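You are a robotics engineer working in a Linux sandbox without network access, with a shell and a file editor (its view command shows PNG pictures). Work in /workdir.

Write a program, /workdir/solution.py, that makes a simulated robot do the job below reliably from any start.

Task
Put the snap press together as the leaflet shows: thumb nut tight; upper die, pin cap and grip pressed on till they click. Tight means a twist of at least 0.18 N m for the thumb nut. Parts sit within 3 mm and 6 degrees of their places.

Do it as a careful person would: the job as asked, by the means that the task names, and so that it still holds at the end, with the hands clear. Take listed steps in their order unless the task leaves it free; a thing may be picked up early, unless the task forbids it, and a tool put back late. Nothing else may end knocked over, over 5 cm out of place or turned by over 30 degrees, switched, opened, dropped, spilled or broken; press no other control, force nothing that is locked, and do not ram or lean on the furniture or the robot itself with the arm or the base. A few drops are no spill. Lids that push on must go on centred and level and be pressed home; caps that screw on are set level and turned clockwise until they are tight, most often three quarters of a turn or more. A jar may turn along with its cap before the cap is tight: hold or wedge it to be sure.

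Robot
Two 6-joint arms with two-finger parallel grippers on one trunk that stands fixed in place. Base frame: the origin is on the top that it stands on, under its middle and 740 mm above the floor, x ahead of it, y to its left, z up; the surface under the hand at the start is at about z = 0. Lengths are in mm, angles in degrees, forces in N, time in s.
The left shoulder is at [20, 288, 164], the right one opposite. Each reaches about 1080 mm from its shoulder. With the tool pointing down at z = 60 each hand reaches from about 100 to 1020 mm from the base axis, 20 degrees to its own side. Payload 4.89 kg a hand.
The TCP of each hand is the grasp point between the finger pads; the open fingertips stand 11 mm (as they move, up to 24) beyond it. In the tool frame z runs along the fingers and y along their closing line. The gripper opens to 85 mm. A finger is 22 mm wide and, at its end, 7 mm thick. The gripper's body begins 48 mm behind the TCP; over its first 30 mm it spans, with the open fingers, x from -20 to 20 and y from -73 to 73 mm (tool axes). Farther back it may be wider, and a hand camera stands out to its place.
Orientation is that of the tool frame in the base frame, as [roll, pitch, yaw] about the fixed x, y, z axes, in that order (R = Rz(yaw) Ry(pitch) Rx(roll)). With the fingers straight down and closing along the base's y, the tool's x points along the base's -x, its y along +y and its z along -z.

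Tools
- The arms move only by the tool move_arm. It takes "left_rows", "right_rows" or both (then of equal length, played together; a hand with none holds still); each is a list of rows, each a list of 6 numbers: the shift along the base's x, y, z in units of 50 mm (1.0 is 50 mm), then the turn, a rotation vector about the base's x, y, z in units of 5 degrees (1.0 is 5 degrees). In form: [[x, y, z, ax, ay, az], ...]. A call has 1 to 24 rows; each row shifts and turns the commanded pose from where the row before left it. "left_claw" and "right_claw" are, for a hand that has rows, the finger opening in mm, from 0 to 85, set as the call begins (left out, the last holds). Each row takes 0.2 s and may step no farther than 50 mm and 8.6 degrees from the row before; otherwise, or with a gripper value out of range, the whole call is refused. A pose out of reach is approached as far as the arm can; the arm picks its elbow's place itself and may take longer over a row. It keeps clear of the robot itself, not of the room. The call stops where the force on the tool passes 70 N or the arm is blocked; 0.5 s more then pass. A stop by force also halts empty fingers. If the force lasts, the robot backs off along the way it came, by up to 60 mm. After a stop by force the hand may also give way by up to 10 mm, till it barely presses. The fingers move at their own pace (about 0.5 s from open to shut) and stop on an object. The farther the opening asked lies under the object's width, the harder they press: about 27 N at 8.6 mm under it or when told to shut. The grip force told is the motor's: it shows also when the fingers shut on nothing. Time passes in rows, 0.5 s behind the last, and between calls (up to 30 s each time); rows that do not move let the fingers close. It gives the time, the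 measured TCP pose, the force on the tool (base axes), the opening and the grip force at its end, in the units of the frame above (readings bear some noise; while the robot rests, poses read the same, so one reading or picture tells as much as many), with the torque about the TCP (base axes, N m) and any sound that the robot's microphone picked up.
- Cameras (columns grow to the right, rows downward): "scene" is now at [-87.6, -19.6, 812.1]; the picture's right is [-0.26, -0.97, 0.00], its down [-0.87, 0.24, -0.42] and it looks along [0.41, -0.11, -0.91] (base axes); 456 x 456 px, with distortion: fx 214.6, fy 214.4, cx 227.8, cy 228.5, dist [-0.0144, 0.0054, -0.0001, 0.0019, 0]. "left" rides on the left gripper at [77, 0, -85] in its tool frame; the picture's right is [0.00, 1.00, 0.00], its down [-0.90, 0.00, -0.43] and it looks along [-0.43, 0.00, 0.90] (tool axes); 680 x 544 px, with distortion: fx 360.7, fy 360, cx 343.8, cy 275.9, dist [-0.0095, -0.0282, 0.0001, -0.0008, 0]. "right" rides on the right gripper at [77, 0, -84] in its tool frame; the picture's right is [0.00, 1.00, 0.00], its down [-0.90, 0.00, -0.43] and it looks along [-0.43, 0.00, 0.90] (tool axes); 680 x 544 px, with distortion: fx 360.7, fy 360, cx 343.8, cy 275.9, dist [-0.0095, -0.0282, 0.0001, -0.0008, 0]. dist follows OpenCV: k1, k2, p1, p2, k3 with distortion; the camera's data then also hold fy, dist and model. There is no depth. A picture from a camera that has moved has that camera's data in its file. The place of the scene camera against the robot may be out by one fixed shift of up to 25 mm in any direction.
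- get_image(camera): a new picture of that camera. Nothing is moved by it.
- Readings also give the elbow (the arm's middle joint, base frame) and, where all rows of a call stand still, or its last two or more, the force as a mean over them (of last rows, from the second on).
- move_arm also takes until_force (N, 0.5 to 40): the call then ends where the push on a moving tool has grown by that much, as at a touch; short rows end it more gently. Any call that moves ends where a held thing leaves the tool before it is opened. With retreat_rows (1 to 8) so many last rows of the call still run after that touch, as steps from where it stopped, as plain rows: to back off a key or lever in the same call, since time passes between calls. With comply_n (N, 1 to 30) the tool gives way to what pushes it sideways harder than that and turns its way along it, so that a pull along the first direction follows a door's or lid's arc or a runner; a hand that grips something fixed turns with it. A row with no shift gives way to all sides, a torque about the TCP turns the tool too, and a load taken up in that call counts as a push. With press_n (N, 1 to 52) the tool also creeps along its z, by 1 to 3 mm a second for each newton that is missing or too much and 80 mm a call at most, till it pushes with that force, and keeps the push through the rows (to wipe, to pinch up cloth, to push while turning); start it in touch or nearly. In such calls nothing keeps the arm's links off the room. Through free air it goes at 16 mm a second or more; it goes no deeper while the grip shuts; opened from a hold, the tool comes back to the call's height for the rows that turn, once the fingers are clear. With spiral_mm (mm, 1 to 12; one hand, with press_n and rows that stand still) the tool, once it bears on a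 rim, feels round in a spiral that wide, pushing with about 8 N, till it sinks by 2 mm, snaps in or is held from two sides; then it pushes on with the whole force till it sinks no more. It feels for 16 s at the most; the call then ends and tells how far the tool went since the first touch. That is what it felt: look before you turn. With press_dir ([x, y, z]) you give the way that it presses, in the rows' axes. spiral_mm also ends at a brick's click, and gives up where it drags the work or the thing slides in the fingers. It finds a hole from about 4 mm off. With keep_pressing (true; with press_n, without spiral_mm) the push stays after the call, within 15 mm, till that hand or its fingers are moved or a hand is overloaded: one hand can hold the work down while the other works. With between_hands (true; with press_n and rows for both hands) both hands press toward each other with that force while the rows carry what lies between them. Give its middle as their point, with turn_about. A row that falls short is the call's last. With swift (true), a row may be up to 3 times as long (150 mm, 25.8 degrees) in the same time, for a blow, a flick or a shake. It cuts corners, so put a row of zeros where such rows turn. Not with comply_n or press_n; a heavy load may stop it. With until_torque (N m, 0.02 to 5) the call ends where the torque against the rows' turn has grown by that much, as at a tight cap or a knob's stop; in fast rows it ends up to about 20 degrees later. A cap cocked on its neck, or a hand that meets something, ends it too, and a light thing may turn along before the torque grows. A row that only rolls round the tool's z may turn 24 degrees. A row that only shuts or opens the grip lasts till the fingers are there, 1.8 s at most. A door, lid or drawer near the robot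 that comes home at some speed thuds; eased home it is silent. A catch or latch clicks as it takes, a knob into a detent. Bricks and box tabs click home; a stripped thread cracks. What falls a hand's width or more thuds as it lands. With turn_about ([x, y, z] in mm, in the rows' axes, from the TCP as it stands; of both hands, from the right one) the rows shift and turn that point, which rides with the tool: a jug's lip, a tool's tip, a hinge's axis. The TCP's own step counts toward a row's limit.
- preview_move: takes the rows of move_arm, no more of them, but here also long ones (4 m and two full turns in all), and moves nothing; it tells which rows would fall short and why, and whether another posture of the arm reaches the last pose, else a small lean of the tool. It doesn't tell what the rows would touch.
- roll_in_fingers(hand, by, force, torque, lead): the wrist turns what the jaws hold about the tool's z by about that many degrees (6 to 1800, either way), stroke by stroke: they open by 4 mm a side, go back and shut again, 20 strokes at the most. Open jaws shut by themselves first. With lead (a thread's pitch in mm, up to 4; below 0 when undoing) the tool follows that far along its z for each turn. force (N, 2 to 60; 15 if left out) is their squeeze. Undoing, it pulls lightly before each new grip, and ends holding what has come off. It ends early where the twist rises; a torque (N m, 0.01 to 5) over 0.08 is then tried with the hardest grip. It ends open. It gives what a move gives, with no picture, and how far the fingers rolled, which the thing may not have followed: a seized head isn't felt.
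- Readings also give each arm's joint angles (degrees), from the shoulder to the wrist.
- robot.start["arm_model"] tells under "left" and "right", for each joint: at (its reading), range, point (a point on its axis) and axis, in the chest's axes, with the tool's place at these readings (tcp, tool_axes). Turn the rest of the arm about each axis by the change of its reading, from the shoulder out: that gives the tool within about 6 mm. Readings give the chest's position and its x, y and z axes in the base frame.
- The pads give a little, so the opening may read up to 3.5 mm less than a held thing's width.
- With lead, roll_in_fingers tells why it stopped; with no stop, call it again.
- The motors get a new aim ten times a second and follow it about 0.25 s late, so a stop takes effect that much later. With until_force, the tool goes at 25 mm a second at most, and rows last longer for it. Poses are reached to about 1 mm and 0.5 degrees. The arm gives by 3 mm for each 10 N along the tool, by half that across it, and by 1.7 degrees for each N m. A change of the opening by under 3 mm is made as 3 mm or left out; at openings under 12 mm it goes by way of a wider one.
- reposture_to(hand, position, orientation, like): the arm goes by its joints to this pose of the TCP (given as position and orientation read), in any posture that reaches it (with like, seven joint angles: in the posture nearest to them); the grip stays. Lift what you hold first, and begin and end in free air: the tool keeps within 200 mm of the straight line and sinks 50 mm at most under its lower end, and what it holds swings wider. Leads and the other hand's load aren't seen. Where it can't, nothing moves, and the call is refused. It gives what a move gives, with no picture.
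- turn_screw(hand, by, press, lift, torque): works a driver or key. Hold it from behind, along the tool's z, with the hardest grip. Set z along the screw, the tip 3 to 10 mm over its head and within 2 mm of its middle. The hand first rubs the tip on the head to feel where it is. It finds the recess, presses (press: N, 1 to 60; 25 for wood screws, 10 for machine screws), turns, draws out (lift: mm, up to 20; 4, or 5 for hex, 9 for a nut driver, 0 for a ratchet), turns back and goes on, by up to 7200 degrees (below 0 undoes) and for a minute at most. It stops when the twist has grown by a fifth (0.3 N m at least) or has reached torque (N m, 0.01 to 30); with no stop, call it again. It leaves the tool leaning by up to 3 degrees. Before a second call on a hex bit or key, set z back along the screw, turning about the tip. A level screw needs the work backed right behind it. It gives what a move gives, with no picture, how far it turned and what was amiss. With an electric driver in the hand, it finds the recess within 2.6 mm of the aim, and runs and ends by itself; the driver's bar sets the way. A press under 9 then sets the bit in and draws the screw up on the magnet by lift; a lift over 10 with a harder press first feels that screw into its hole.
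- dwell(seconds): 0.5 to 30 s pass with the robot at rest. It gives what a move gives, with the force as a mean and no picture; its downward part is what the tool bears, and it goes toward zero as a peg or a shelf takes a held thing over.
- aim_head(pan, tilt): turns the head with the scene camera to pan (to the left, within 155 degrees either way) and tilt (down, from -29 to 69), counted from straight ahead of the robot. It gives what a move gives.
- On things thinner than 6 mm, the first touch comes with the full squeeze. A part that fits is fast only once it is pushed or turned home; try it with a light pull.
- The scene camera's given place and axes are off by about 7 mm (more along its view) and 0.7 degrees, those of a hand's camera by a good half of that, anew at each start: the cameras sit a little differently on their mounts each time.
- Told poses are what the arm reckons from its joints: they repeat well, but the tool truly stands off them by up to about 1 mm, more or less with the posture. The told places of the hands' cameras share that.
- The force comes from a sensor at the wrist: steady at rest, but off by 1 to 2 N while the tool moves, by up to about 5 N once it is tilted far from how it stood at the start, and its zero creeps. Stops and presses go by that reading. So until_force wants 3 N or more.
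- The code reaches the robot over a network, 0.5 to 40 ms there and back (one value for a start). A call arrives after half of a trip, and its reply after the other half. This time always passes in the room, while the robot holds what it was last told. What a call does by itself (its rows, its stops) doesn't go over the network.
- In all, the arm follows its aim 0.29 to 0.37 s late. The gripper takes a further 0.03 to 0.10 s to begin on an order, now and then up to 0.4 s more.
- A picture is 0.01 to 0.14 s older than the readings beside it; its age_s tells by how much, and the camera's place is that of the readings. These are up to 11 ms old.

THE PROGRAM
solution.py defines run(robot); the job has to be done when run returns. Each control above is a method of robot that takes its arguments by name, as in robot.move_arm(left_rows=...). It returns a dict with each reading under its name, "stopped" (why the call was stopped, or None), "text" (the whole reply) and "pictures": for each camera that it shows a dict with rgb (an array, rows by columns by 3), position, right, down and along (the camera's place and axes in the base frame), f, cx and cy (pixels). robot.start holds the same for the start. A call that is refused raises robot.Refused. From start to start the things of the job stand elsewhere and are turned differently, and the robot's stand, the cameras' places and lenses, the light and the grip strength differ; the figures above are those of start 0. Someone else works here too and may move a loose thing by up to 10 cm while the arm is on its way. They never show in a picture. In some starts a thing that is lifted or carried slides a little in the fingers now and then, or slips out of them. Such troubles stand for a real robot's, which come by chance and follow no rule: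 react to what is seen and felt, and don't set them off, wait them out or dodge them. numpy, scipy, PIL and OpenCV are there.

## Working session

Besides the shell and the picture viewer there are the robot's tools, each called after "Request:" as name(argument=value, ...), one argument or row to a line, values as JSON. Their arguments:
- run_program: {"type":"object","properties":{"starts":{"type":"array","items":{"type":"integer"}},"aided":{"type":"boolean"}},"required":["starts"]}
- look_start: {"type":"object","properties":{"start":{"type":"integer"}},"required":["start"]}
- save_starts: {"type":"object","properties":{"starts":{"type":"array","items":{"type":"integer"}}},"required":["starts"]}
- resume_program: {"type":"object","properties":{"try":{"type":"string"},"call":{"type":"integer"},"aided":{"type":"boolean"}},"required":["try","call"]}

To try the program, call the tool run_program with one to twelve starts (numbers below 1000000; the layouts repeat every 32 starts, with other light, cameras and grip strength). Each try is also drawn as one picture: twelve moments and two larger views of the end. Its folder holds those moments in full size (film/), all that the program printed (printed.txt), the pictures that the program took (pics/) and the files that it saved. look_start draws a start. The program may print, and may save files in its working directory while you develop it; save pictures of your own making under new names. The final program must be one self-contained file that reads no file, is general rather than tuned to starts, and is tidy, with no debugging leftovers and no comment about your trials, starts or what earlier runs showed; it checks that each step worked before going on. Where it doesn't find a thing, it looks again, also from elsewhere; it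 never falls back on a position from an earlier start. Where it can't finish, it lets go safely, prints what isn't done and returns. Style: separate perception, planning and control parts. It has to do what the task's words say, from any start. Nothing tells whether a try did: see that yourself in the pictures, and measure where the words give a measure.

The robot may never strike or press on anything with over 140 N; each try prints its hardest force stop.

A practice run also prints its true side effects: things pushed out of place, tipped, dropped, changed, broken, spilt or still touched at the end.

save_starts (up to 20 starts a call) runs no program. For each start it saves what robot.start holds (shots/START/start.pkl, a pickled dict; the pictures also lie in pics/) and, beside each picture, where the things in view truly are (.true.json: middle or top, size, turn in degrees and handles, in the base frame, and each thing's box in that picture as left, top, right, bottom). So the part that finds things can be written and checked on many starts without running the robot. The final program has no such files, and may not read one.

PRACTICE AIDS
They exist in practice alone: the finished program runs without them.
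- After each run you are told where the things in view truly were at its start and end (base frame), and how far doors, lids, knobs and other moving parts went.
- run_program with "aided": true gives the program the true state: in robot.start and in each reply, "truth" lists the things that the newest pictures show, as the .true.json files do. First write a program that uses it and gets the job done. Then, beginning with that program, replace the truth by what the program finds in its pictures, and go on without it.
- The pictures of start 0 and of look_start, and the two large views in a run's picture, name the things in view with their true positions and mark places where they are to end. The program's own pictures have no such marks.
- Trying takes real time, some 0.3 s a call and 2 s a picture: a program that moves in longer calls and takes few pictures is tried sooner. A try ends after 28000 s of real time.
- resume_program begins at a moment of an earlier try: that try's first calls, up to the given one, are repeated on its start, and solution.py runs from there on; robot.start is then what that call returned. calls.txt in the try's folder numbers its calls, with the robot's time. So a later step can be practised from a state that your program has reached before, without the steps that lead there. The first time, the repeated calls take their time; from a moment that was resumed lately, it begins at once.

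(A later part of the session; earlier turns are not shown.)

```bash
cd /workdir && cat src/c_perception.py
```

```text
# =============================================================================
# Perception
# =============================================================================

def ramp(values, zero, one):
    return np.clip((values - zero) / (one - zero), 0, 1)


def disc(width):
    return cv2.getStructuringElement(cv2.MORPH_ELLIPSE, (width, width))


def likeness_of(colour, red, blue, image):
    """How much each pixel looks like a colour, from its log(R / G) and log(B / G)."""
    if colour == "green":
        return ramp(red, -0.05, -0.2) * ramp(blue, 0.0, -0.1)
    if colour == "red":
        return ramp(red + blue, 0.3, 0.42)
    if colour == "brown":
        return ramp(red + blue / 2, 0.03, 0.08) * ramp(red + blue, 0.26, 0.18)
    if colour == "bench":
        return ramp(red + blue / 2, 0.08, 0.04) * ramp(red - blue, 0.14, 0.26) * ramp(red + blue, -0.4, -0.28)
    if colour == "brass":
        brass = ramp(red + blue, -0.25, -0.45) * ramp(red, -0.1, 0.0)
        glare = ramp(image[..., 1], 0.8, 0.92) * cv2.dilate(brass, disc(17))
        return np.maximum(brass, glare)
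    grey = ramp(red - blue, 0.32, 0.14) * ramp(red, -0.2, -0.1)
    if colour == "paper":
        bright = ramp(image[..., 1] / np.percentile(image[..., 1], 90), 0.66, 0.76).astype(np.float32)
        return cv2.morphologyEx(grey * bright, cv2.MORPH_CLOSE, np.ones((41, 41)))
    if colour == "wire":
        shade = np.log(image[..., 1] + 0.05)
        streaks = cv2.blur(np.abs(shade - cv2.medianBlur(shade, 5)), (5, 5))
        streaks = ramp(cv2.morphologyEx(streaks, cv2.MORPH_CLOSE, disc(5)), 0.012, 0.03)
        return np.maximum(streaks, grey * 0.5) * cv2.dilate(ramp(red - blue, 0.4, 0.25), disc(5))
    return grey


BENCH = (120, 620), (-680, 680)
FLOOR = Box((-400, 1000), (-1000, 1000), (-100, -3)).solid
BENCH_TINT = np.array([0.13, -0.27])


class Thing:
    """A rigid thing of the scene at the pose where it is believed to be."""

    def __init__(self, name, model, pose):
        self.name, self.model, self.pose = name, model, pose

    @property
    def solids(self):
        return self.model.solids.moved(self.pose)

    @property
    def centre(self):
        return carry(self.pose, self.model.centre)

    @property
    def middle(self):
        """Its own axes, set at its centre."""
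        return self.pose @ shift(*self.model.centre)

    @property
    def balls(self):
        return placed(self.pose, self.model.balls)

    @property
    def is_level(self):
        """Whether its z stands upright or lies flat."""
        return not 0.01 < abs(self.pose[2, 2]) < 0.99995

    def is_near(self, pose, distance, angle):
        axes = (2,) if self.model.is_round else (0, 2)
        return (np.linalg.norm(self.centre - self.at(pose).centre) < distance
                and all(angle_between(self.pose[:3, axis], pose[:3, axis]) < angle for axis in axes))

    def at(self, pose):
        return Thing(self.name, self.model, pose)

    def about_centre(self, move):
        return self.at(self.middle @ move @ shift(*-self.model.centre))


class Camera:
    """What is learnt about a camera: how it sits against its told pose, and its colour cast."""

    def __init__(self):
        self.pose, self.cast = SAME, None

    def balance(self, tints):
        """Takes the cast from the bench, which fills most of the camera's first picture."""
        if self.cast is None:
            offsets = tints.reshape(-1, 2)[::7] - BENCH_TINT
            counts, *bins = np.histogram2d(*offsets.T, bins=25, range=[(-0.125, 0.125)] * 2)
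            peak = np.unravel_index(cv2.GaussianBlur(counts, (0, 0), 1.5).argmax(), counts.shape)
            self.cast = np.array([edges[k] + 0.005 for edges, k in zip(bins, peak)], np.float32)
        return tints - self.cast


def paint(hulls, corner, size):
    """The mask of these convex patches in a window of a picture."""
    mask = np.zeros(size[::-1], np.uint8)
    for pixels in hulls:
        cv2.fillConvexPoly(mask, cv2.convexHull(np.round((pixels - corner) * 8).astype(np.int32)), 1, shift=3)
    return mask


class Lens:
    """Where a camera stands and how it projects; hands are the grippers as they stood."""

    def __init__(self, picture, frame, hands):
        self.frame, self.hands = frame, hands
        self.hand_solids = Solids.union([hand.solids for hand in hands]).grown(1.5)
        self.focal = np.array([picture["f"], picture.get("fy", picture["f"])])
        self.middle = np.array([picture["cx"], picture["cy"]])
        self.distortion = picture.get("dist", np.zeros(5))
        self.size = np.array(picture["rgb"].shape[1::-1])

    @property
    def eye(self):
        return self.frame[:3, 3]

    def project(self, points):
        local = carry(inverse(self.frame), points)
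        flat = local[..., :2] / np.maximum(local[..., 2:], 1)
        square = np.minimum((flat ** 2).sum(-1, keepdims=True), 2)
        k1, k2, p1, p2, k3 = self.distortion
        skew = np.array([p2, p1])
        scale = 1 + square * (k1 + square * (k2 + square * k3)) + 2 * (flat @ skew)[..., None]
        return np.clip((flat * scale + square * skew) * self.focal + self.middle, -9000, 9000)

    def frames(self, pixels, border=4):
        return ((pixels > border) & (pixels < self.size - 1 - border)).all(-1)

    def hulls(self, thing):
        """The thing's pieces that lie ahead of the camera, as pixels."""
        pieces = (carry(thing.pose, corners) for corners in thing.model.hulls)
        return [self.project(piece) for piece in pieces if ((piece - self.eye) @ self.frame[:3, 2]).min() > 3]

    def silhouette(self, things):
        return paint([hull for thing in things for hull in self.hulls(thing)], (0, 0), self.size)

    def outline(self, thing, others):
        """Points, pixels and pixel normals of the edges of a thing that can be seen."""
        edges = thing.model.outline(carry(inverse(thing.pose), self.eye))
        points = carry(thing.pose, edges[:, :3])
        pixels = self.project(points)
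        blockers = (others.grown(-1) + self.hand_solids).in_line(thing.centre, self.eye, thing.model.radius)
        seen = self.frames(pixels) & ~blockers.hide(points, self.eye)
        points, pixels = points[seen], pixels[seen]
        tangents = unit(self.project(points + 0.2 * edges[seen, 3:] @ thing.pose[:3, :3].T) - pixels)
        return points, pixels, tangents[:, ::-1] * (-1, 1)


def sample(image, pixels):
    pixels = pixels.astype(np.float32)
    return cv2.remap(image, pixels[..., 0], pixels[..., 1], cv2.INTER_CUBIC if image.ndim == 3 else cv2.INTER_LINEAR,
                     borderMode=cv2.BORDER_REPLICATE)


class View(Lens):
    """A picture; pose is the small error with which the arm held the camera for it."""

    def __init__(self, picture, camera, hands, pads):
        self.pads = pads
        self.told = shift(*picture["position"])
        self.told[:3, :3] = Rotation.from_matrix(
            np.column_stack([picture[axis] for axis in ("right", "down", "along")])).as_matrix()
        self.camera, self.pose = camera, SAME
        super().__init__(picture, None, hands)
        self.refresh()
        self.image = cv2.GaussianBlur(picture["rgb"].astype(np.float32) / 255, (0, 0), 0.7)
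        logs = np.log(cv2.GaussianBlur(self.image, (0, 0), 0.7) + 0.025)
        self.tints = camera.balance(logs[..., ::2] - logs[..., 1:2])
        self._likeness = {}

    def covered(self):
        """The pixels that the robot's hands take up."""
        return self.silhouette(self.hands)

    def refresh(self):
        self.frame = self.told @ self.camera.pose @ self.pose

    def likeness(self, colour):
        if colour not in self._likeness:
            self._likeness[colour] = likeness_of(colour, self.tints[..., 0], self.tints[..., 1], self.image)
        return self._likeness[colour]

    def cross_sections(self, thing, pixels, normals, steps):
        """Along each normal: how strong an edge there is, and how the thing's colour ends there."""
        tangents = normals[:, ::-1] * (-1, 1)
        lines = pixels[:, None] + normals[:, None] * steps[:, None]
        shades = sum(sample(self.image, lines + aside * tangents[:, None]) for aside in (-1.2, 0, 1.2)) / 3
        slopes = np.linalg.norm(np.gradient(shades, steps, axis=1), axis=2)
        slopes /= np.sqrt(shades.mean((1, 2)) + 0.02)[:, None]
        inside = sample(self.silhouette([thing]), pixels[:, None] + normals[:, None] * np.array([[-2.0], [2.0]]))
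        outward = inside[:, :1].astype(float) - inside[:, 1:]
        width = round(4 / (steps[1] - steps[0]))
        kernel = np.r_[np.ones(width), 0, -np.ones(width)][None] / width
        fall = cv2.filter2D(sample(self.likeness(thing.model.colour), lines), -1, kernel,
                            borderType=cv2.BORDER_REPLICATE)
        return slopes, fall * outward

    def match(self, thing, pixels, normals, reach):
        """How far along each normal the edge really lies, and how much to trust that."""
        steps = np.arange(-reach - 4, reach + 4.1, 0.5)
        slopes, fall = self.cross_sections(thing, pixels, normals, steps)
        peaks = (slopes >= np.roll(slopes, 1, 1)) & (slopes > np.roll(slopes, -1, 1)) & (np.abs(steps) <= reach)
        quality = peaks * slopes / (slopes + 0.08) * np.maximum(0.5 + fall, 0.1)
        best = np.clip((quality * np.exp(-(steps / reach) ** 2)).argmax(1), 1, len(steps) - 2)
        rows = np.arange(len(best))
        before, top, after = (slopes[rows, best + k] for k in (-1, 0, 1))
        fine = np.clip((before - after) / np.minimum(2 * (before - 2 * top + after), -1e-9), -0.5, 0.5)
        return steps[best] + 0.5 * fine, quality[rows, best] * (top > 0.025)


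SLACK = (0.5, 0.5, 0.5, 0.08, 0.08, 0.08)
BETWEEN_ARMS = (1, 1, 1, 0.12, 0.12, 0.12)
ON_BENCH = (10, 10, 0, 0, 0, 10)


def solids_of(things):
    return Solids.union([thing.solids for thing in things])


def sightings(thing, views, known):
    """What a fit of a thing rests on: each view, with the solids that may hide the thing in it."""
    others = solids_of(other for other in known if other.name != thing.name)
    return [(view, thing, others) for view in views]


def fit(seen, freedoms, reaches=(6, 4, 3, 2, 2)):
    """Adjusts poses so that the edges of the things seen fall on the edges in the pictures.

    A freedom is (owner, spreads) or (owner, spreads, frame): the owner's pose may
    shift along and turn about the frame's axes by about so much.  Owners are
    things, cameras or views.
    """
    owners = [freedom[0] for freedom in freedoms]
    frames = [freedom[2] if len(freedom) > 2 else freedom[0].middle if isinstance(freedom[0], Thing) else None
              for freedom in freedoms]
    firsts = [owner.pose for owner in owners]
    firmness = 1 / np.maximum(np.concatenate([freedom[1] for freedom in freedoms]), 1e-4) ** 2
    change = np.zeros(6 * len(owners))
    for reach in reaches:
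        equations = []
        for view, thing, others in seen:
            points, pixels, normals = view.outline(thing, others)
            if len(points) < 4:
                continue
            local = carry(inverse(view.frame), points)
            sideways = normals * view.focal / local[:, 2:]
            pull = np.column_stack([sideways, -(sideways * local[:, :2]).sum(1) / local[:, 2]]) @ view.frame[:3, :3].T
            rates = np.zeros((len(points), len(change)))
            for k, owner in enumerate(owners):
                if owner in (thing, view, view.camera):
                    frame, sign = (frames[k], 1) if owner is thing else (view.frame, -1)
                    origin = carry(frame, change[6 * k:6 * k + 3] * (owner is thing))
                    twist = np.radians(np.cross(points - origin, pull))
                    rates[:, 6 * k:6 * k + 6] = sign * np.hstack([pull @ frame[:3, :3], twist @ frame[:3, :3]])
            equations.append((rates, *view.match(thing, pixels, normals, reach)))
        if not equations:
            return
        rates, offsets, trust = (np.concatenate(part) for part in zip(*equations))
        step = np.zeros_like(change)
        for width in (reach, reach / 2, reach / 3, reach / 3):
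            weights = trust / (1 + ((offsets - rates @ step) / width) ** 2) ** 2 / max(1, reach / 3) ** 2
            step = np.linalg.solve(rates.T @ (rates * weights[:, None]) + np.diag(firmness),
                                   rates.T @ (weights * offsets) - firmness * change)
        change += step
        for owner, frame, first, amounts in zip(owners, frames, firsts, change.reshape(-1, 6)):
            move = shift(*amounts[:3]) @ turn(*amounts[3:])
            owner.pose = first @ move if frame is None else frame @ move @ inverse(frame) @ first
        for view, _, _ in seen:
            view.refresh()


def sharpness(seen):
    """From 0 to 1, how well the pictures bear out the edges of the things seen."""
    grades = []
    for view, thing, others in seen:
        _, pixels, normals = view.outline(thing, others)
        if len(pixels) >= 4:
            steps = np.arange(-5, 5.1, 0.5)
            slopes, _ = view.cross_sections(thing, pixels, normals, steps)
            close = slopes[:, np.abs(steps) <= 0.6].max(1)
            beside = np.median(slopes[:, np.abs(steps) > 1.6], axis=1)
            grades += list(np.clip((close - beside) / (close + 0.04), 0, 1))
    return sum(grades) / (len(grades) + 5)


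def calibrate(press, views, known):
    """Learns the pose of the press and how the cameras sit, from the press and the finger pads."""
    seen = sightings(press, views, known)
    cameras = list(dict.fromkeys(view.camera for view in views))
    freedoms = [(press, (5, 5, 0, 0, 0, 3))] + [(camera, (3, 3, 7, 0.4, 0.4, 0.4)) for camera in cameras]
    fit(seen, freedoms, (16, 12, 8, 6, 4, 3))
    fingers = [copy.copy(view) for view in views]
    for view in fingers:
        view.hand_solids = Solids()
    fit(seen + [(view, view.pads, Solids()) for view in fingers],
        freedoms + [(view, SLACK) for view in views], (6, 4, 3, 2, 2, 2))
    return min(sharpness([sighting]) for sighting in seen)


def follow_up(thing, views, known):
    """Corrects the pose of a thing that lies still by the last of these views; tells whether it is there."""
    lean = 0.2 if thing.is_level and abs(thing.pose[2, 2]) > 0.5 else 2
    spreads = (2, 2, 1, lean, lean, 0 if thing.model.is_round else 2)
    fit(sightings(thing, views, known), [(thing, spreads)] + [(view, SLACK) for view in views[:-1]])
    return sharpness(sightings(thing, views[-1:], known)) > 0.25


class Patches:
    """The patches of one colour in a view that no known thing accounts for."""

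    def __init__(self, view, colour, known):
        taken = view.silhouette([thing for thing in known if (thing.model.colour == "brown") == (colour == "brown")])
        self.view = view
        self.open = 1 - cv2.dilate(taken | view.covered, disc(5)).astype(np.float32)
        self.map = cv2.morphologyEx(view.likeness(colour), cv2.MORPH_CLOSE, disc(3)) * self.open

    def shows(self, points):
        pixels = self.view.project(points)
        return self.view.frames(pixels) & (sample(self.view.covered, pixels) == 0)

    def blobs(self, points, girth):
        """How much the points lie in the middle of a patch about so thick."""
        widths = girth * self.view.focal[0] / np.linalg.norm(points - self.view.eye, axis=-1)
        sizes = np.round(np.log(widths) / 0.3)
        pixels, shown, scores = self.view.project(points), self.shows(points), np.zeros(widths.shape)
        for size in np.unique(sizes[shown]):
            inner, outer = (cv2.blur(self.map, (round(math.exp(0.3 * size) * times) | 1,) * 2) for times in (0.8, 2.2))
            scores += (shown & (sizes == size)) * sample(inner - outer, pixels)
        return scores

    def overlap(self, thing):
        """The areas that the thing's silhouette and the patches there have in common, and in all."""
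        hulls = self.view.hulls(thing)
        pixels = np.vstack(hulls or [np.full((1, 2), -99)])
        border = int(np.clip(0.15 * np.ptp(pixels, axis=0).min(), 6, 40))
        low = np.clip(pixels.min(0) - border - 2, 0, self.view.size).astype(int)
        high = np.clip(pixels.max(0) + border + 2, 0, self.view.size).astype(int)
        if (high <= low).any():
            return 0, 0
        window = np.s_[low[1]:high[1], low[0]:high[0]]
        mask = paint(hulls, low, high - low)
        rim = cv2.dilate(mask, np.ones((2 * border + 1,) * 2, np.uint8)) - mask
        return ((self.map[window] * mask).sum(),
                ((0.2 + 0.8 * self.open[window]) * mask + self.map[window] * rim).sum())


def overlap(thing, patches):
    common, either = np.sum([patch.overlap(thing) for patch in patches], axis=0)
    return common / (either + 1)


def climb(thing, patches, spreads):
    """Shifts and turns a thing, as far as its spreads let it, to where it overlaps best."""
    best = overlap(thing, patches)
    moves = [move for move, free in zip(np.diag([thing.model.radius / 12 + 1.5] * 3 + [9] * 3), spreads) if free]
    for scale, move, sign in itertools.product((1, 0.4), moves * 2, (1, -1)):
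        step = shift(*sign * scale * move[:3]) @ turn(*sign * scale * move[3:])
        for _ in range(8):
            moved = thing.about_centre(step)
            score = overlap(moved, patches)
            if score <= best:
                break
            thing, best = moved, score
    return best, thing


def spots(patches, girth, region, count):
    """Places in a region (three spans) where the views agree on a patch about so thick."""
    step = max(3.0, girth / 8)
    grid = np.stack(np.meshgrid(spread(*region[0], step), spread(*region[1], step), spread(*region[2], 2 * step)), -1)
    grid = grid.reshape(len(grid), -1, 3)
    seen = sum((patch.shows(grid) for patch in patches), np.zeros(grid.shape[:2]))
    scores = sum(patch.blobs(grid, girth) for patch in patches) / (seen + 1.0) * (seen >= min(2, len(patches)))
    scores, grid, found = scores[scores > 0.04], grid[scores > 0.04], []
    while len(found) < count and len(scores):
        found.append(grid[scores.argmax()])
        apart = np.linalg.norm((grid - found[-1])[:, :2], axis=1) > girth * 0.45
        scores, grid = scores[apart], grid[apart]
    return found


def likely_turns(model, upright_only):
    if upright_only:
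        return [turn(0, 0, yaw) for yaw in (range(-30, 31, 10) if model is LEAFLET else range(0, 360, 15))]
    if model.is_round:
        return [turn(0, 0, yaw) @ turn(0, tilt, 0) for tilt, step in
                ((0, 360), (25, 60), (50, 30), (75, 22), (90, 22), (105, 22), (130, 45), (180, 360))
                for yaw in range(0, 360, step)]
    return [turn(0, 0, yaw) @ turn(*lean) for yaw in range(0, 180, 10)
            for lean in ((0, 0, 0), (30, 0, 0), (-30, 0, 0), (90, 0, 0), (0, 90, 0))]


def by_score(entries, count):
    return sorted(entries, key=lambda entry: -entry[0])[:count]


def search(thing, views, known, region, upright_only=False, tried=()):
    """Looks for a thing in a region; gives (merit, thing) for the best poses, the best first.

    Poses to be tried besides may be given.  A merit runs from 0 to 1.
    """
    model, known = thing.model, [other for other in known if other.name != thing.name]
    spreads = ON_BENCH if upright_only else (10, 10, 10, 20, 20, 0 if model.is_round else 20)
    patches = [Patches(view, model.colour, known) for view in views]
    blockers = solids_of(known).grown(-3)

    def witnesses(point):
        clear = [patch for patch in patches if patch.shows(point[None, None]).all()
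                 and (upright_only or not blockers.hide(point[None] + 5 * UP, patch.view.eye).all())]
        return sorted(clear, key=lambda patch: np.linalg.norm(patch.view.eye - point))[:4] or patches

    rough = []
    for spot in spots(patches, model.girth, region, 16 if np.ptp(region[0]) > 99 and not upright_only else 8):
        near = witnesses(spot)
        guesses = (thing.at(shift(*spot) @ turned @ shift(*-model.centre))
                   for turned in likely_turns(model, upright_only))
        rough += by_score(((overlap(guess, near), guess, near) for guess in guesses), 6)
    climbed = by_score([(*climb(guess, near, spreads), near) for _, guess, near in by_score(rough, 14)], 8)
    if climbed and model.is_round:
        _, best, near = climbed[0]
        for axis in (UP, best.pose[:3, 2] * (1, 1, 0) + 1e-6):
            level = thing.at(shift(*best.centre) @ pointing(axis) @ shift(*-model.centre))
            climbed.append((*climb(level, near, spreads[:3]), near))
    results = []
    for _, guess, near in climbed + [(0, thing.at(pose), witnesses(thing.at(pose).centre)) for pose in tried]:
        for twin in map(guess.about_centre, model.twins):
            seen = sightings(twin, [patch.view for patch in near], known)
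            stands = model.is_round and twin.is_level and abs(twin.pose[2, 2]) > 0.5
            fit(seen, [(twin, (10, 10, 10, 0, 0, 0) if stands else spreads)], (8, 5, 4, 3, 2))
            stayed = any(twin.is_near(pose, 5, 5) for pose in tried)
            sunk = 0 if upright_only or stayed else -(blockers + FLOOR).clearance(twin.balls, 0)
            askew = 0.25 < abs(twin.pose[2, 2]) < 0.98
            merit = (overlap(twin, near) + 2 * sharpness(seen)) / 3
            results.append((merit - 0.02 * sunk - 0.03 * askew + 0.02 * stands + 0.04 * stayed, twin))
    return by_score(results, len(results))


def distinct(results, count):
    """The best of the results of a search that lie apart."""
    kept = []
    for merit, thing in results:
        if merit > 0.25 and all(np.linalg.norm(thing.centre - other.centre) > 30 for other in kept):
            kept.append(thing)
    return kept[:count]


def heaps(views, known):
    """Columns around what else lies on the bench: the places where no view shows the bare top."""
    cell = 12.0
    grid = np.stack(np.meshgrid(np.arange(*BENCH[0], cell), np.arange(*BENCH[1], cell), np.arange(6, 90, cell)), -1)
    strange, plain = 0, 0
    for view in views:
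        pixels = view.project(grid.reshape(len(grid), -1, 3))
        tall = view.silhouette([thing for thing in known if thing.centre[2] > 80]) | view.covered
        shown = view.frames(pixels) & (sample(cv2.dilate(tall, disc(15)), pixels) == 0)
        usual = np.maximum(view.likeness("bench"), cv2.dilate(view.silhouette(known), disc(7)))
        usual = sample(usual, pixels) > 0.5
        strange, plain = strange + (shown & ~usual), plain + (shown & usual)
    filled = ((strange >= 2) & (plain <= strange / 4)).reshape(grid.shape[:3])
    ground = cv2.morphologyEx(filled[..., 0].astype(np.uint8), cv2.MORPH_OPEN, np.ones((3, 3), np.uint8))
    heights = ground * np.cumprod(filled, axis=2).sum(2) * cell
    return Solids.union([Solids.one(shift(*grid[i, j, 0, :2], 0), (cell / 2, cell / 2, heights[i, j]), False)
                         for i, j in np.argwhere(heights)])
```

```bash
cd /workdir && cat src/d_planning.py src/e_control.py
```

```text
# =============================================================================
# Planning
# =============================================================================

TRAVEL_GAP = 14.0
FREE_GAP = 22.0
LEAST_GAP, AMPLE_GAP = 1.2, 3.0
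JOINT_LEVERS = np.array([800, 900, 700, 400, 320, 130]) * math.pi / 180
EASY_JOINTS = np.array([20, 0, 100, 100, 90, 0])
LIMP = 12.0


def arm_solids(side, pose, opening):
    """An arm with its hand as an obstacle for the other one."""
    links = arm_chain(side, arm_joints(side, pose, LIMP))[1]
    rods = [Rod(a - unit(b - a) * radius * 0.8, b + unit(b - a) * radius * 0.8, radius).solid for a, b, radius in links]
    return Solids.union(rods).moved(SAME, -12) + hand_model(round(opening)).solids.moved(pose, -3)


@functools.lru_cache(maxsize=None)
def hand_balls(opening):
    """The skin of the hand, with a margin that grows with the distance from the fingertips."""
    balls = hand_model(opening).balls.copy()
    balls[:, 3] += np.clip(-balls[:, 2] / 20, 0, 4)
    return balls


class Space:
    """The room that one arm has among a set of obstacles."""

    def __init__(self, side, obstacles, opening, load=None):
        """load holds the balls, in the tool frame, of a part that is carried."""
        self.side, self.obstacles = side, obstacles
        self.balls = hand_balls(round(opening)) if load is None else np.vstack([hand_balls(round(opening)), load])

    def hand_gap(self, pose, cap=30.0):
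        return self.obstacles.clearance(placed(pose, self.balls), cap)

    def arm_gap(self, joints, cap=30.0):
        pose, links = arm_chain(self.side, joints)
        chains = [rod_balls(*link) for link in links]
        gap = self.obstacles.clearance(np.vstack(chains[1:] + [chains[0][3:]]), cap)
        hand = placed(pose, np.array([(0, 0, -120, 45), (0, 0, -60, 70), (0, 0, 0, 50), (80, 0, -100, 28)]))
        for moving, fixed in ((np.vstack([hand, *chains[4:]]), chains[0]), (hand, chains[2])):
            apart = np.linalg.norm(moving[:, None, :3] - fixed[None, :, :3], axis=2)
            gap = min(gap, (apart - moving[:, 3:] - fixed[:, 3]).min())
        return gap

    def gap(self, joints, cap=30.0):
        return min(self.hand_gap(arm_chain(self.side, joints)[0], cap), self.arm_gap(joints, cap))

    def admits_arm(self, pose):
        joints = arm_joints(self.side, pose)
        return joints is not None and self.arm_gap(joints, TRAVEL_GAP + 1) > TRAVEL_GAP

    def admits(self, pose):
        """Whether the tool at this pose is in reach and in free air."""
        return self.admits_arm(pose) and self.hand_gap(pose) > TRAVEL_GAP

    def way_out(self, pose, wanted=FREE_GAP):
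        """The pose in free air to which the roomiest straight way leads from this one, or None."""
        gap = self.hand_gap(pose)
        if gap >= wanted:
            return pose
        back = -pose[:3, 2]
        level = unit(back * (1, 1, 0))
        best, least_cost = None, math.inf
        for way in map(unit, (back, UP, back + UP, level, level + back, (0, -1, 0), (0, 1, 0), (-1, 0, 0), (1, 0, 0),
                              (0, -2, 1))):
            cost = 0.0
            for gone in range(5, 160, 5):
                there = shift(*gone * way) @ pose
                room = self.hand_gap(there)
                cost += 1 / max(room, 0.5) ** 2
                if room < min(gap, 2) - 0.5 or cost >= 0.9 * least_cost:
                    break
                if room >= wanted:
                    if self.admits_arm(there):
                        best, least_cost = there, cost
                    break
        return self.way_out(pose, wanted - 7) if best is None and wanted > TRAVEL_GAP else best

    def _leg_is_free(self, a, b, gap_a, gap_b):
        """Whether a straight move of the joints keeps its distance, as far as its ends allow."""
        length = np.linalg.norm((b - a) * JOINT_LEVERS) + 1e-6
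        gone = 0.0
        while gone < length:
            need = min(TRAVEL_GAP, gap_a - 1 + 0.05 * gone, gap_b - 1 + 0.05 * (length - gone))
            gap = self.gap(a + (b - a) * gone / length, 70)
            if gap < need:
                return False
            gone += max(5.0, gap - need / 2)
        return True

    def _stand_offs(self, joints):
        """Postures that the arm can reach by lifting or drawing back the tool."""
        pose, gap = arm_chain(self.side, joints)[0], self.gap(joints)
        postures = [joints]
        for up, back in ((50, 0), (0, 50), (60, 50), (0, 110), (130, 0), (120, 80), (220, 0), (220, 60)):
            posture = arm_joints(self.side, shift(0, 0, up) @ pose @ shift(0, 0, -back), 4)
            if posture is not None and self._leg_is_free(joints, posture, gap, TRAVEL_GAP + 1):
                postures.append(posture)
        return postures

    def route(self, start, goal):
        """Postures that lead clear of everything from one tool pose to another, or None."""
        first, last = arm_joints(self.side, start, LIMP), arm_joints(self.side, goal, 4)
        if first is None or last is None or self.gap(last) < AMPLE_GAP:
            return None

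        def free(a, b):
            return self._leg_is_free(a, b, self.gap(a), self.gap(b))

        def duration(path):
            return sum(np.abs(b - a).max() for a, b in zip(path, path[1:]))

        if free(first, last):
            return [first, last]
        pairs = list(itertools.product(self._stand_offs(first), self._stand_offs(last)))
        for path in sorted(([first, a, b, last] for a, b in pairs), key=duration):
            if free(path[1], path[2]):
                return path
        dice = np.random.default_rng(0)
        for _ in range(300):
            a, b = pairs[dice.integers(len(pairs))]
            via = np.clip(a + (b - a) * dice.random() + dice.normal(0, 22, 6), *JOINT_RANGE.T)
            if self.gap(via) > TRAVEL_GAP + 5 and free(a, via) and free(via, b):
                return [first, a, via, b, last]
        return None


def strain(side, pose):
    """How far from an easy posture the arm is at a tool pose; infinite if it is out of reach."""
    joints = arm_joints(side, pose)
    return math.inf if joints is None else float((((joints - EASY_JOINTS) / (150, 150, 150, 130, 80, 250)) ** 2).sum())


def viewpoint(target, distance, heading, tilt, roll=180):
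    """The tool pose from which the hand's camera sees a target well clear of the fingers."""
    return (shift(*target) @ leaning(heading, tilt, roll) @ shift(0, 0, -distance)
            @ turn(0, 15, 0) @ shift(*-CAMERA_PLACE))


def viewpoints(side, start, thing, blockers, eyes, distances, tilts):
    """Tool poses for a look at a thing, the best first.

    A good one shows much of it, from another side than the eyes that have seen
    it already, and is near the pose at which the tool starts.
    """
    now = arm_joints(side, start, LIMP)
    rated = []
    for distance, tilt, heading, roll in itertools.product(distances, tilts, range(0, 360, 15), (180, 0)):
        pose = viewpoint(thing.centre, distance, heading, tilt, roll)
        joints = arm_joints(side, pose)
        if joints is None:
            continue
        eye = carry(pose, CAMERA_PLACE)
        points = carry(thing.pose, thing.model.outline(carry(inverse(thing.pose), eye))[:, :3])
        shown = 1 - blockers.in_line(thing.centre, eye, thing.model.radius).hide(points, eye).mean()
        novelty = min([math.sin(math.radians(angle_between(eye - thing.centre, other - thing.centre)))
                       for other in eyes], default=1)
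        worth = shown * min(novelty, 0.9) * distances[0] / distance
        rated.append((worth - 0.0012 * np.abs(joints - now).max() - 0.03 * strain(side, pose), pose))
    return [pose for _, pose in by_score(rated, len(rated))]


@functools.lru_cache(maxsize=None)
def grasps(name):
    """The ways to hold a part, the best first, as (quality, tool pose on the part's handle)."""
    part, model = PARTS[name], MODELS[name]
    tip, hand = fingertip(part.width), hand_model(round(part.width + 4)).solids
    line = np.outer(np.arange(part.span[0] + 0.25, part.span[1], 0.5), UP)
    skin = placed(inverse(part.handle), model.balls)
    heights = spread(part.span[0] - 3, part.span[1] + 6, max(2.5, np.ptp(part.span) / 6))
    found = {}
    for slant, height, depth in itertools.product(range(0, 151, 10), heights, (3, 5.5, 8, 11, 15)):
        grasp = shift(0, 0, height) @ leaning(0, slant) @ shift(0, 0, depth - tip)
        across, _, along = carry(inverse(grasp), line).T
        on_pad = (np.abs(across) < 10) & (along < tip - 1) & (along > tip - 30)
        length = 0.5 * on_pad.sum()
        if length >= 4 and hand.clearance(placed(inverse(grasp), skin), 1) > 0:
            inset = np.minimum(10 - np.abs(across[on_pad]), tip - 1 - along[on_pad]).max()
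            quality = (min(length / min(np.ptp(part.span), 18), 1) + 0.6 * min(inset / 7, 1)
                       - abs(slant - part.slant) / 120 - 0.01 * abs(across[on_pad].mean()) - 0.004 * depth)
            found[slant, round(grasp[0, 3] / 2), round(grasp[2, 3] / 1.5)] = quality, grasp
    return by_score(found.values(), len(found))


@functools.lru_cache(maxsize=None)
def spins(name):
    """The turns about its handle that make no difference to the fingers."""
    return np.array([turn(0, 0, angle) for angle in range(0, 360, 10 if MODELS[name].is_round else 180)])


def best_stance(space, choices, passes):
    """Of some tool poses, the roomiest and easiest one as (score, index), or None.

    passes are the shifts of that pose through which the tool has to get as well.
    """
    hopeful = np.arange(len(choices))
    for balls, reach in ((space.balls[space.balls[:, 2] > 15][::2], 40), (space.balls[::9], 200)):
        points = balls[:, :3] @ choices[hopeful, :3, :3].transpose(0, 2, 1) + choices[hopeful, None, :3, 3]
        close = space.obstacles.near(choices[:, :3, 3].mean(0), reach + np.ptp(choices[:, :3, 3], axis=0).max() / 2)
        gaps = close.distances(points.reshape(-1, 3)).min(0, initial=99).reshape(-1, len(balls)) - balls[:, 3]
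        hopeful = hopeful[gaps.min(1) >= LEAST_GAP]
    best = None
    for effort, index in sorted((0.15 * strain(space.side, choices[index]), index) for index in hopeful):
        if effort == math.inf or (best is not None and best[0] >= 1 - effort):
            break
        stops, gap = [way @ choices[index] for way in (SAME, *passes)], AMPLE_GAP
        for stop in stops:
            gap = space.hand_gap(stop, gap) if gap >= LEAST_GAP else gap
        score = 0.5 + 0.5 * gap / AMPLE_GAP - effort
        if gap >= LEAST_GAP and (best is None or score > best[0]) and all(map(space.admits_arm, (stops[0], stops[-1]))):
            score -= 0.15 * (1 - space.arm_gap(arm_joints(space.side, stops[0]), 50) / 50)
            best = max(best or (score, index), (score, index))
    return best


def as_gripped(name, held):
    """The pose of a part in the tool frame, once the pads have squared and centred it."""
    handle = held @ PARTS[name].handle
    middle = carry(handle, (0, 0, np.clip(carry(inverse(handle), (0, 0, 17))[2], *PARTS[name].span)))
    across = handle[:3, 1] * np.sign(handle[1, 1])
    if MODELS[name].is_round:
        across = unit(np.array([0, 1, 0]) - handle[1, 2] * handle[:3, 2])
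    squared = turn(*np.degrees(cross(across, (0, 1, 0))))
    return shift(middle[0], 0, middle[2]) @ squared @ shift(*-middle) @ held


@dataclass
class Transfer:
    """How a hand takes a part: grasp is the tool pose on it, and seat the part's pose at the end."""
    side: str
    grasp: np.ndarray
    seat: np.ndarray


LIFT = 32.0
PICK_PLAY, RELEASE_PLAY = 14.0, 8.0


def plan_seat(name, side, grasp, seats, obstacles):
    """Of the poses that a part may end in, the best for this grasp as (score, pose), or None."""
    part = PARTS[name]
    way_in = [shift(*seats[0, :3, 2] * part.lead * share) for share in (0.5, 1)]
    stance = best_stance(Space(side, obstacles, part.width + RELEASE_PLAY), seats @ grasp, way_in)
    return stance and (stance[0], seats[stance[1]])


def plan_transfer(thing, side, seats, obstacles):
    """The best way for one hand to take a part from where it lies to one of its seats, or None."""
    part = PARTS[thing.name]
    space = Space(side, obstacles, part.width + PICK_PLAY)
    best, best_score = None, -math.inf
    for (quality, hold), roll in itertools.product(grasps(thing.name), (SAME, turn(0, 0, 180))):
        if quality + 1.75 < best_score:
            break
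        choices = part.handle @ spins(thing.name) @ hold @ roll
        for group in [choices] if thing.model.is_round else choices[:, None]:
            taking = best_stance(space, thing.pose @ group, [shift(0, 0, LIFT)])
            if taking is None or quality + taking[0] + 0.9 < best_score:
                continue
            setting = plan_seat(thing.name, side, group[taking[1]], seats, obstacles)
            if setting is not None and quality + taking[0] + setting[0] > best_score:
                best_score = quality + taking[0] + setting[0]
                best = Transfer(side, group[taking[1]], setting[1])
    return best


STROKE_STEP = 7


def plan_stroke(side, seat, obstacles):
    """The tool poses of the longest clockwise stroke that a hand can make with the thumb nut."""
    width = PARTS["thumb nut"].width
    space = Space(side, obstacles, width + RELEASE_PLAY)
    best = []
    for slant, roll in itertools.product((25, 35), (0, 180)):
        hold = shift(0, 0, 9 + slant / 8) @ leaning(0, slant, roll) @ shift(0, 0, 5 - fingertip(width))
        poses = [seat @ turn(0, 0, -angle) @ hold for angle in range(-119, 120, STROKE_STEP)]
        for free, stroke in itertools.groupby(poses, lambda pose: space.hand_gap(pose, 4) > 2.5
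                                              and space.admits_arm(pose)):
            best = max(best, list(stroke) if free else [], key=len)
    return best


# =============================================================================
# Control
# =============================================================================

class Dropped(Trouble):
    """The held part has left the fingers."""


def drive(ways, claws=None, **options):
    """Runs hands through their poses, a row for each; tells whether a touch that was asked for ended it."""
    leader = next(iter(ways))
    for first in range(0, len(ways[leader]), 24):
        call = {hand.side + "_rows": hand.rows_through(poses[first:first + 24]) for hand, poses in ways.items()}
        call.update({hand.side + "_claw": float(np.clip(claw, 0, FULL_OPENING))
                     for hand, claw in (claws or {}).items() if claw is not None})
        reply = leader.robot.move_arm(**call, **options)
        leader.readings.update(reply)
        stop = reply["stopped"]
        for hand in ways:
            hand.clicks += "click" in reply["text"]
            if stop or "press_n" in options:
                hand.aim = hand.pose
        if stop and "left the tool" in stop:
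            raise Dropped("the part slipped out of the fingers")
        if stop and "asked" not in stop:
            raise Trouble(f"the {leader.side} arm {stop}")
        if stop:
            return True
    return False


class Hand:
    """One arm with its gripper and camera.

    aim is the pose that the arm is being told to keep; in contact it lies
    beyond the measured pose by as much as the arm gives.  load is the thing in
    the fingers, and held its pose in the tool frame.
    """

    def __init__(self, robot, side, readings):
        self.robot, self.side, self.readings = robot, side, readings
        self.camera = Camera()
        self.aim = self.pose
        self.load, self.held = None, SAME
        self.clicks = 0

    @property
    def pose(self):
        pose = shift(*self.readings[self.side + "_position"])
        pose[:3, :3] = Rotation.from_euler("xyz", self.readings[self.side + "_orientation"], degrees=True).as_matrix()
        return pose

    @property
    def opening(self):
        return float(np.clip(self.readings[self.side + "_opening"], 0, FULL_OPENING + 1))

    @property
    def force(self):
        return np.array(self.readings[self.side + "_contact_force"], float)

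    @property
    def torque(self):
        return np.array(self.readings[self.side + "_wrist_torque"], float)

    def picture(self):
        self.rest(1)
        return self.robot.get_image(camera=self.side)["pictures"][self.side]

    def rows_through(self, poses):
        rows = []
        for pose in poses:
            rows.append([*(pose[:3, 3] - self.aim[:3, 3]) / 50, *rotation_vector(pose @ inverse(self.aim)) / 5])
            self.aim = pose
        return np.round(rows, 5).tolist()

    def play(self, poses, claw=None, **options):
        return drive({self: poses}, {self: claw}, **options)

    def line(self, goal, step=25.0, **options):
        """Moves straight to a pose, by so many mm a row."""
        count = max(np.linalg.norm(goal[:3, 3] - self.aim[:3, 3]) / step,
                    np.linalg.norm(rotation_vector(goal @ inverse(self.aim))) / min(7, 2 * step), 0.5)
        return self.play([between(self.aim, goal, share) for share in spread(0, 1, 1 / count)[1:]], **options)

    def creep(self, goal):
        """Moves slowly to a pose, on a way that should be free."""
        if self.line(goal, 5, until_force=8):
            raise Trouble(f"the {self.side} hand touched something on its way")

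    def rest(self, rows=2, claw=None):
        """Stands still, so that the fingers finish moving and the force is a mean."""
        self.play([self.aim] * rows, claw)

    def strays(self, by):
        """Whether the measured pose is off the aim by more than so many mm or degrees."""
        error = inverse(self.aim) @ self.pose
        return max(np.linalg.norm(error[:3, 3]), np.linalg.norm(rotation_vector(error))) > by

    def settle(self, goal):
        """In free air: brings the measured pose to a goal.

        The arm doesn't follow very small steps, so it comes anew from a little way off.
        """
        for _ in range(3):
            if np.allclose(self.aim, goal) and not self.strays(0.5):
                break
            if self.strays(0.5):
                self.aim = between(self.aim, self.pose, 1 if self.strays(1.2) else 0.6)
            self.play([between(self.aim, goal, 0.5) @ shift(0, 0, -1.5), goal @ shift(0, 0, -1.5), goal, goal])

    def grip(self):
        """Shuts the fingers and waits till they have stopped."""
        self.rest(1, claw=0)
        for _ in range(3):
            if self.readings[self.side + "_grip_force"] > 15:
                break
            self.rest(2)

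    def follow(self, postures, claw=None):
        """Travels through postures that were planned from where the arm stands."""
        poses = []
        for a, b in zip(postures, postures[1:]):
            for count in itertools.count(1) if np.any(a != b) else ():
                leg = [arm_chain(self.side, a + (b - a) * share)[0] for share in np.linspace(0, 1, count + 1)]
                if all(np.linalg.norm(q[:3, 3] - p[:3, 3]) < 46
                       and np.linalg.norm(rotation_vector(q @ inverse(p))) < 8.4 for p, q in zip(leg, leg[1:])):
                    poses += leg[1:] + leg[-1:]
                    break
        if self.strays(1.2):
            self.aim = self.pose
        self.play(poses[:-1] or [self.aim], claw)
```

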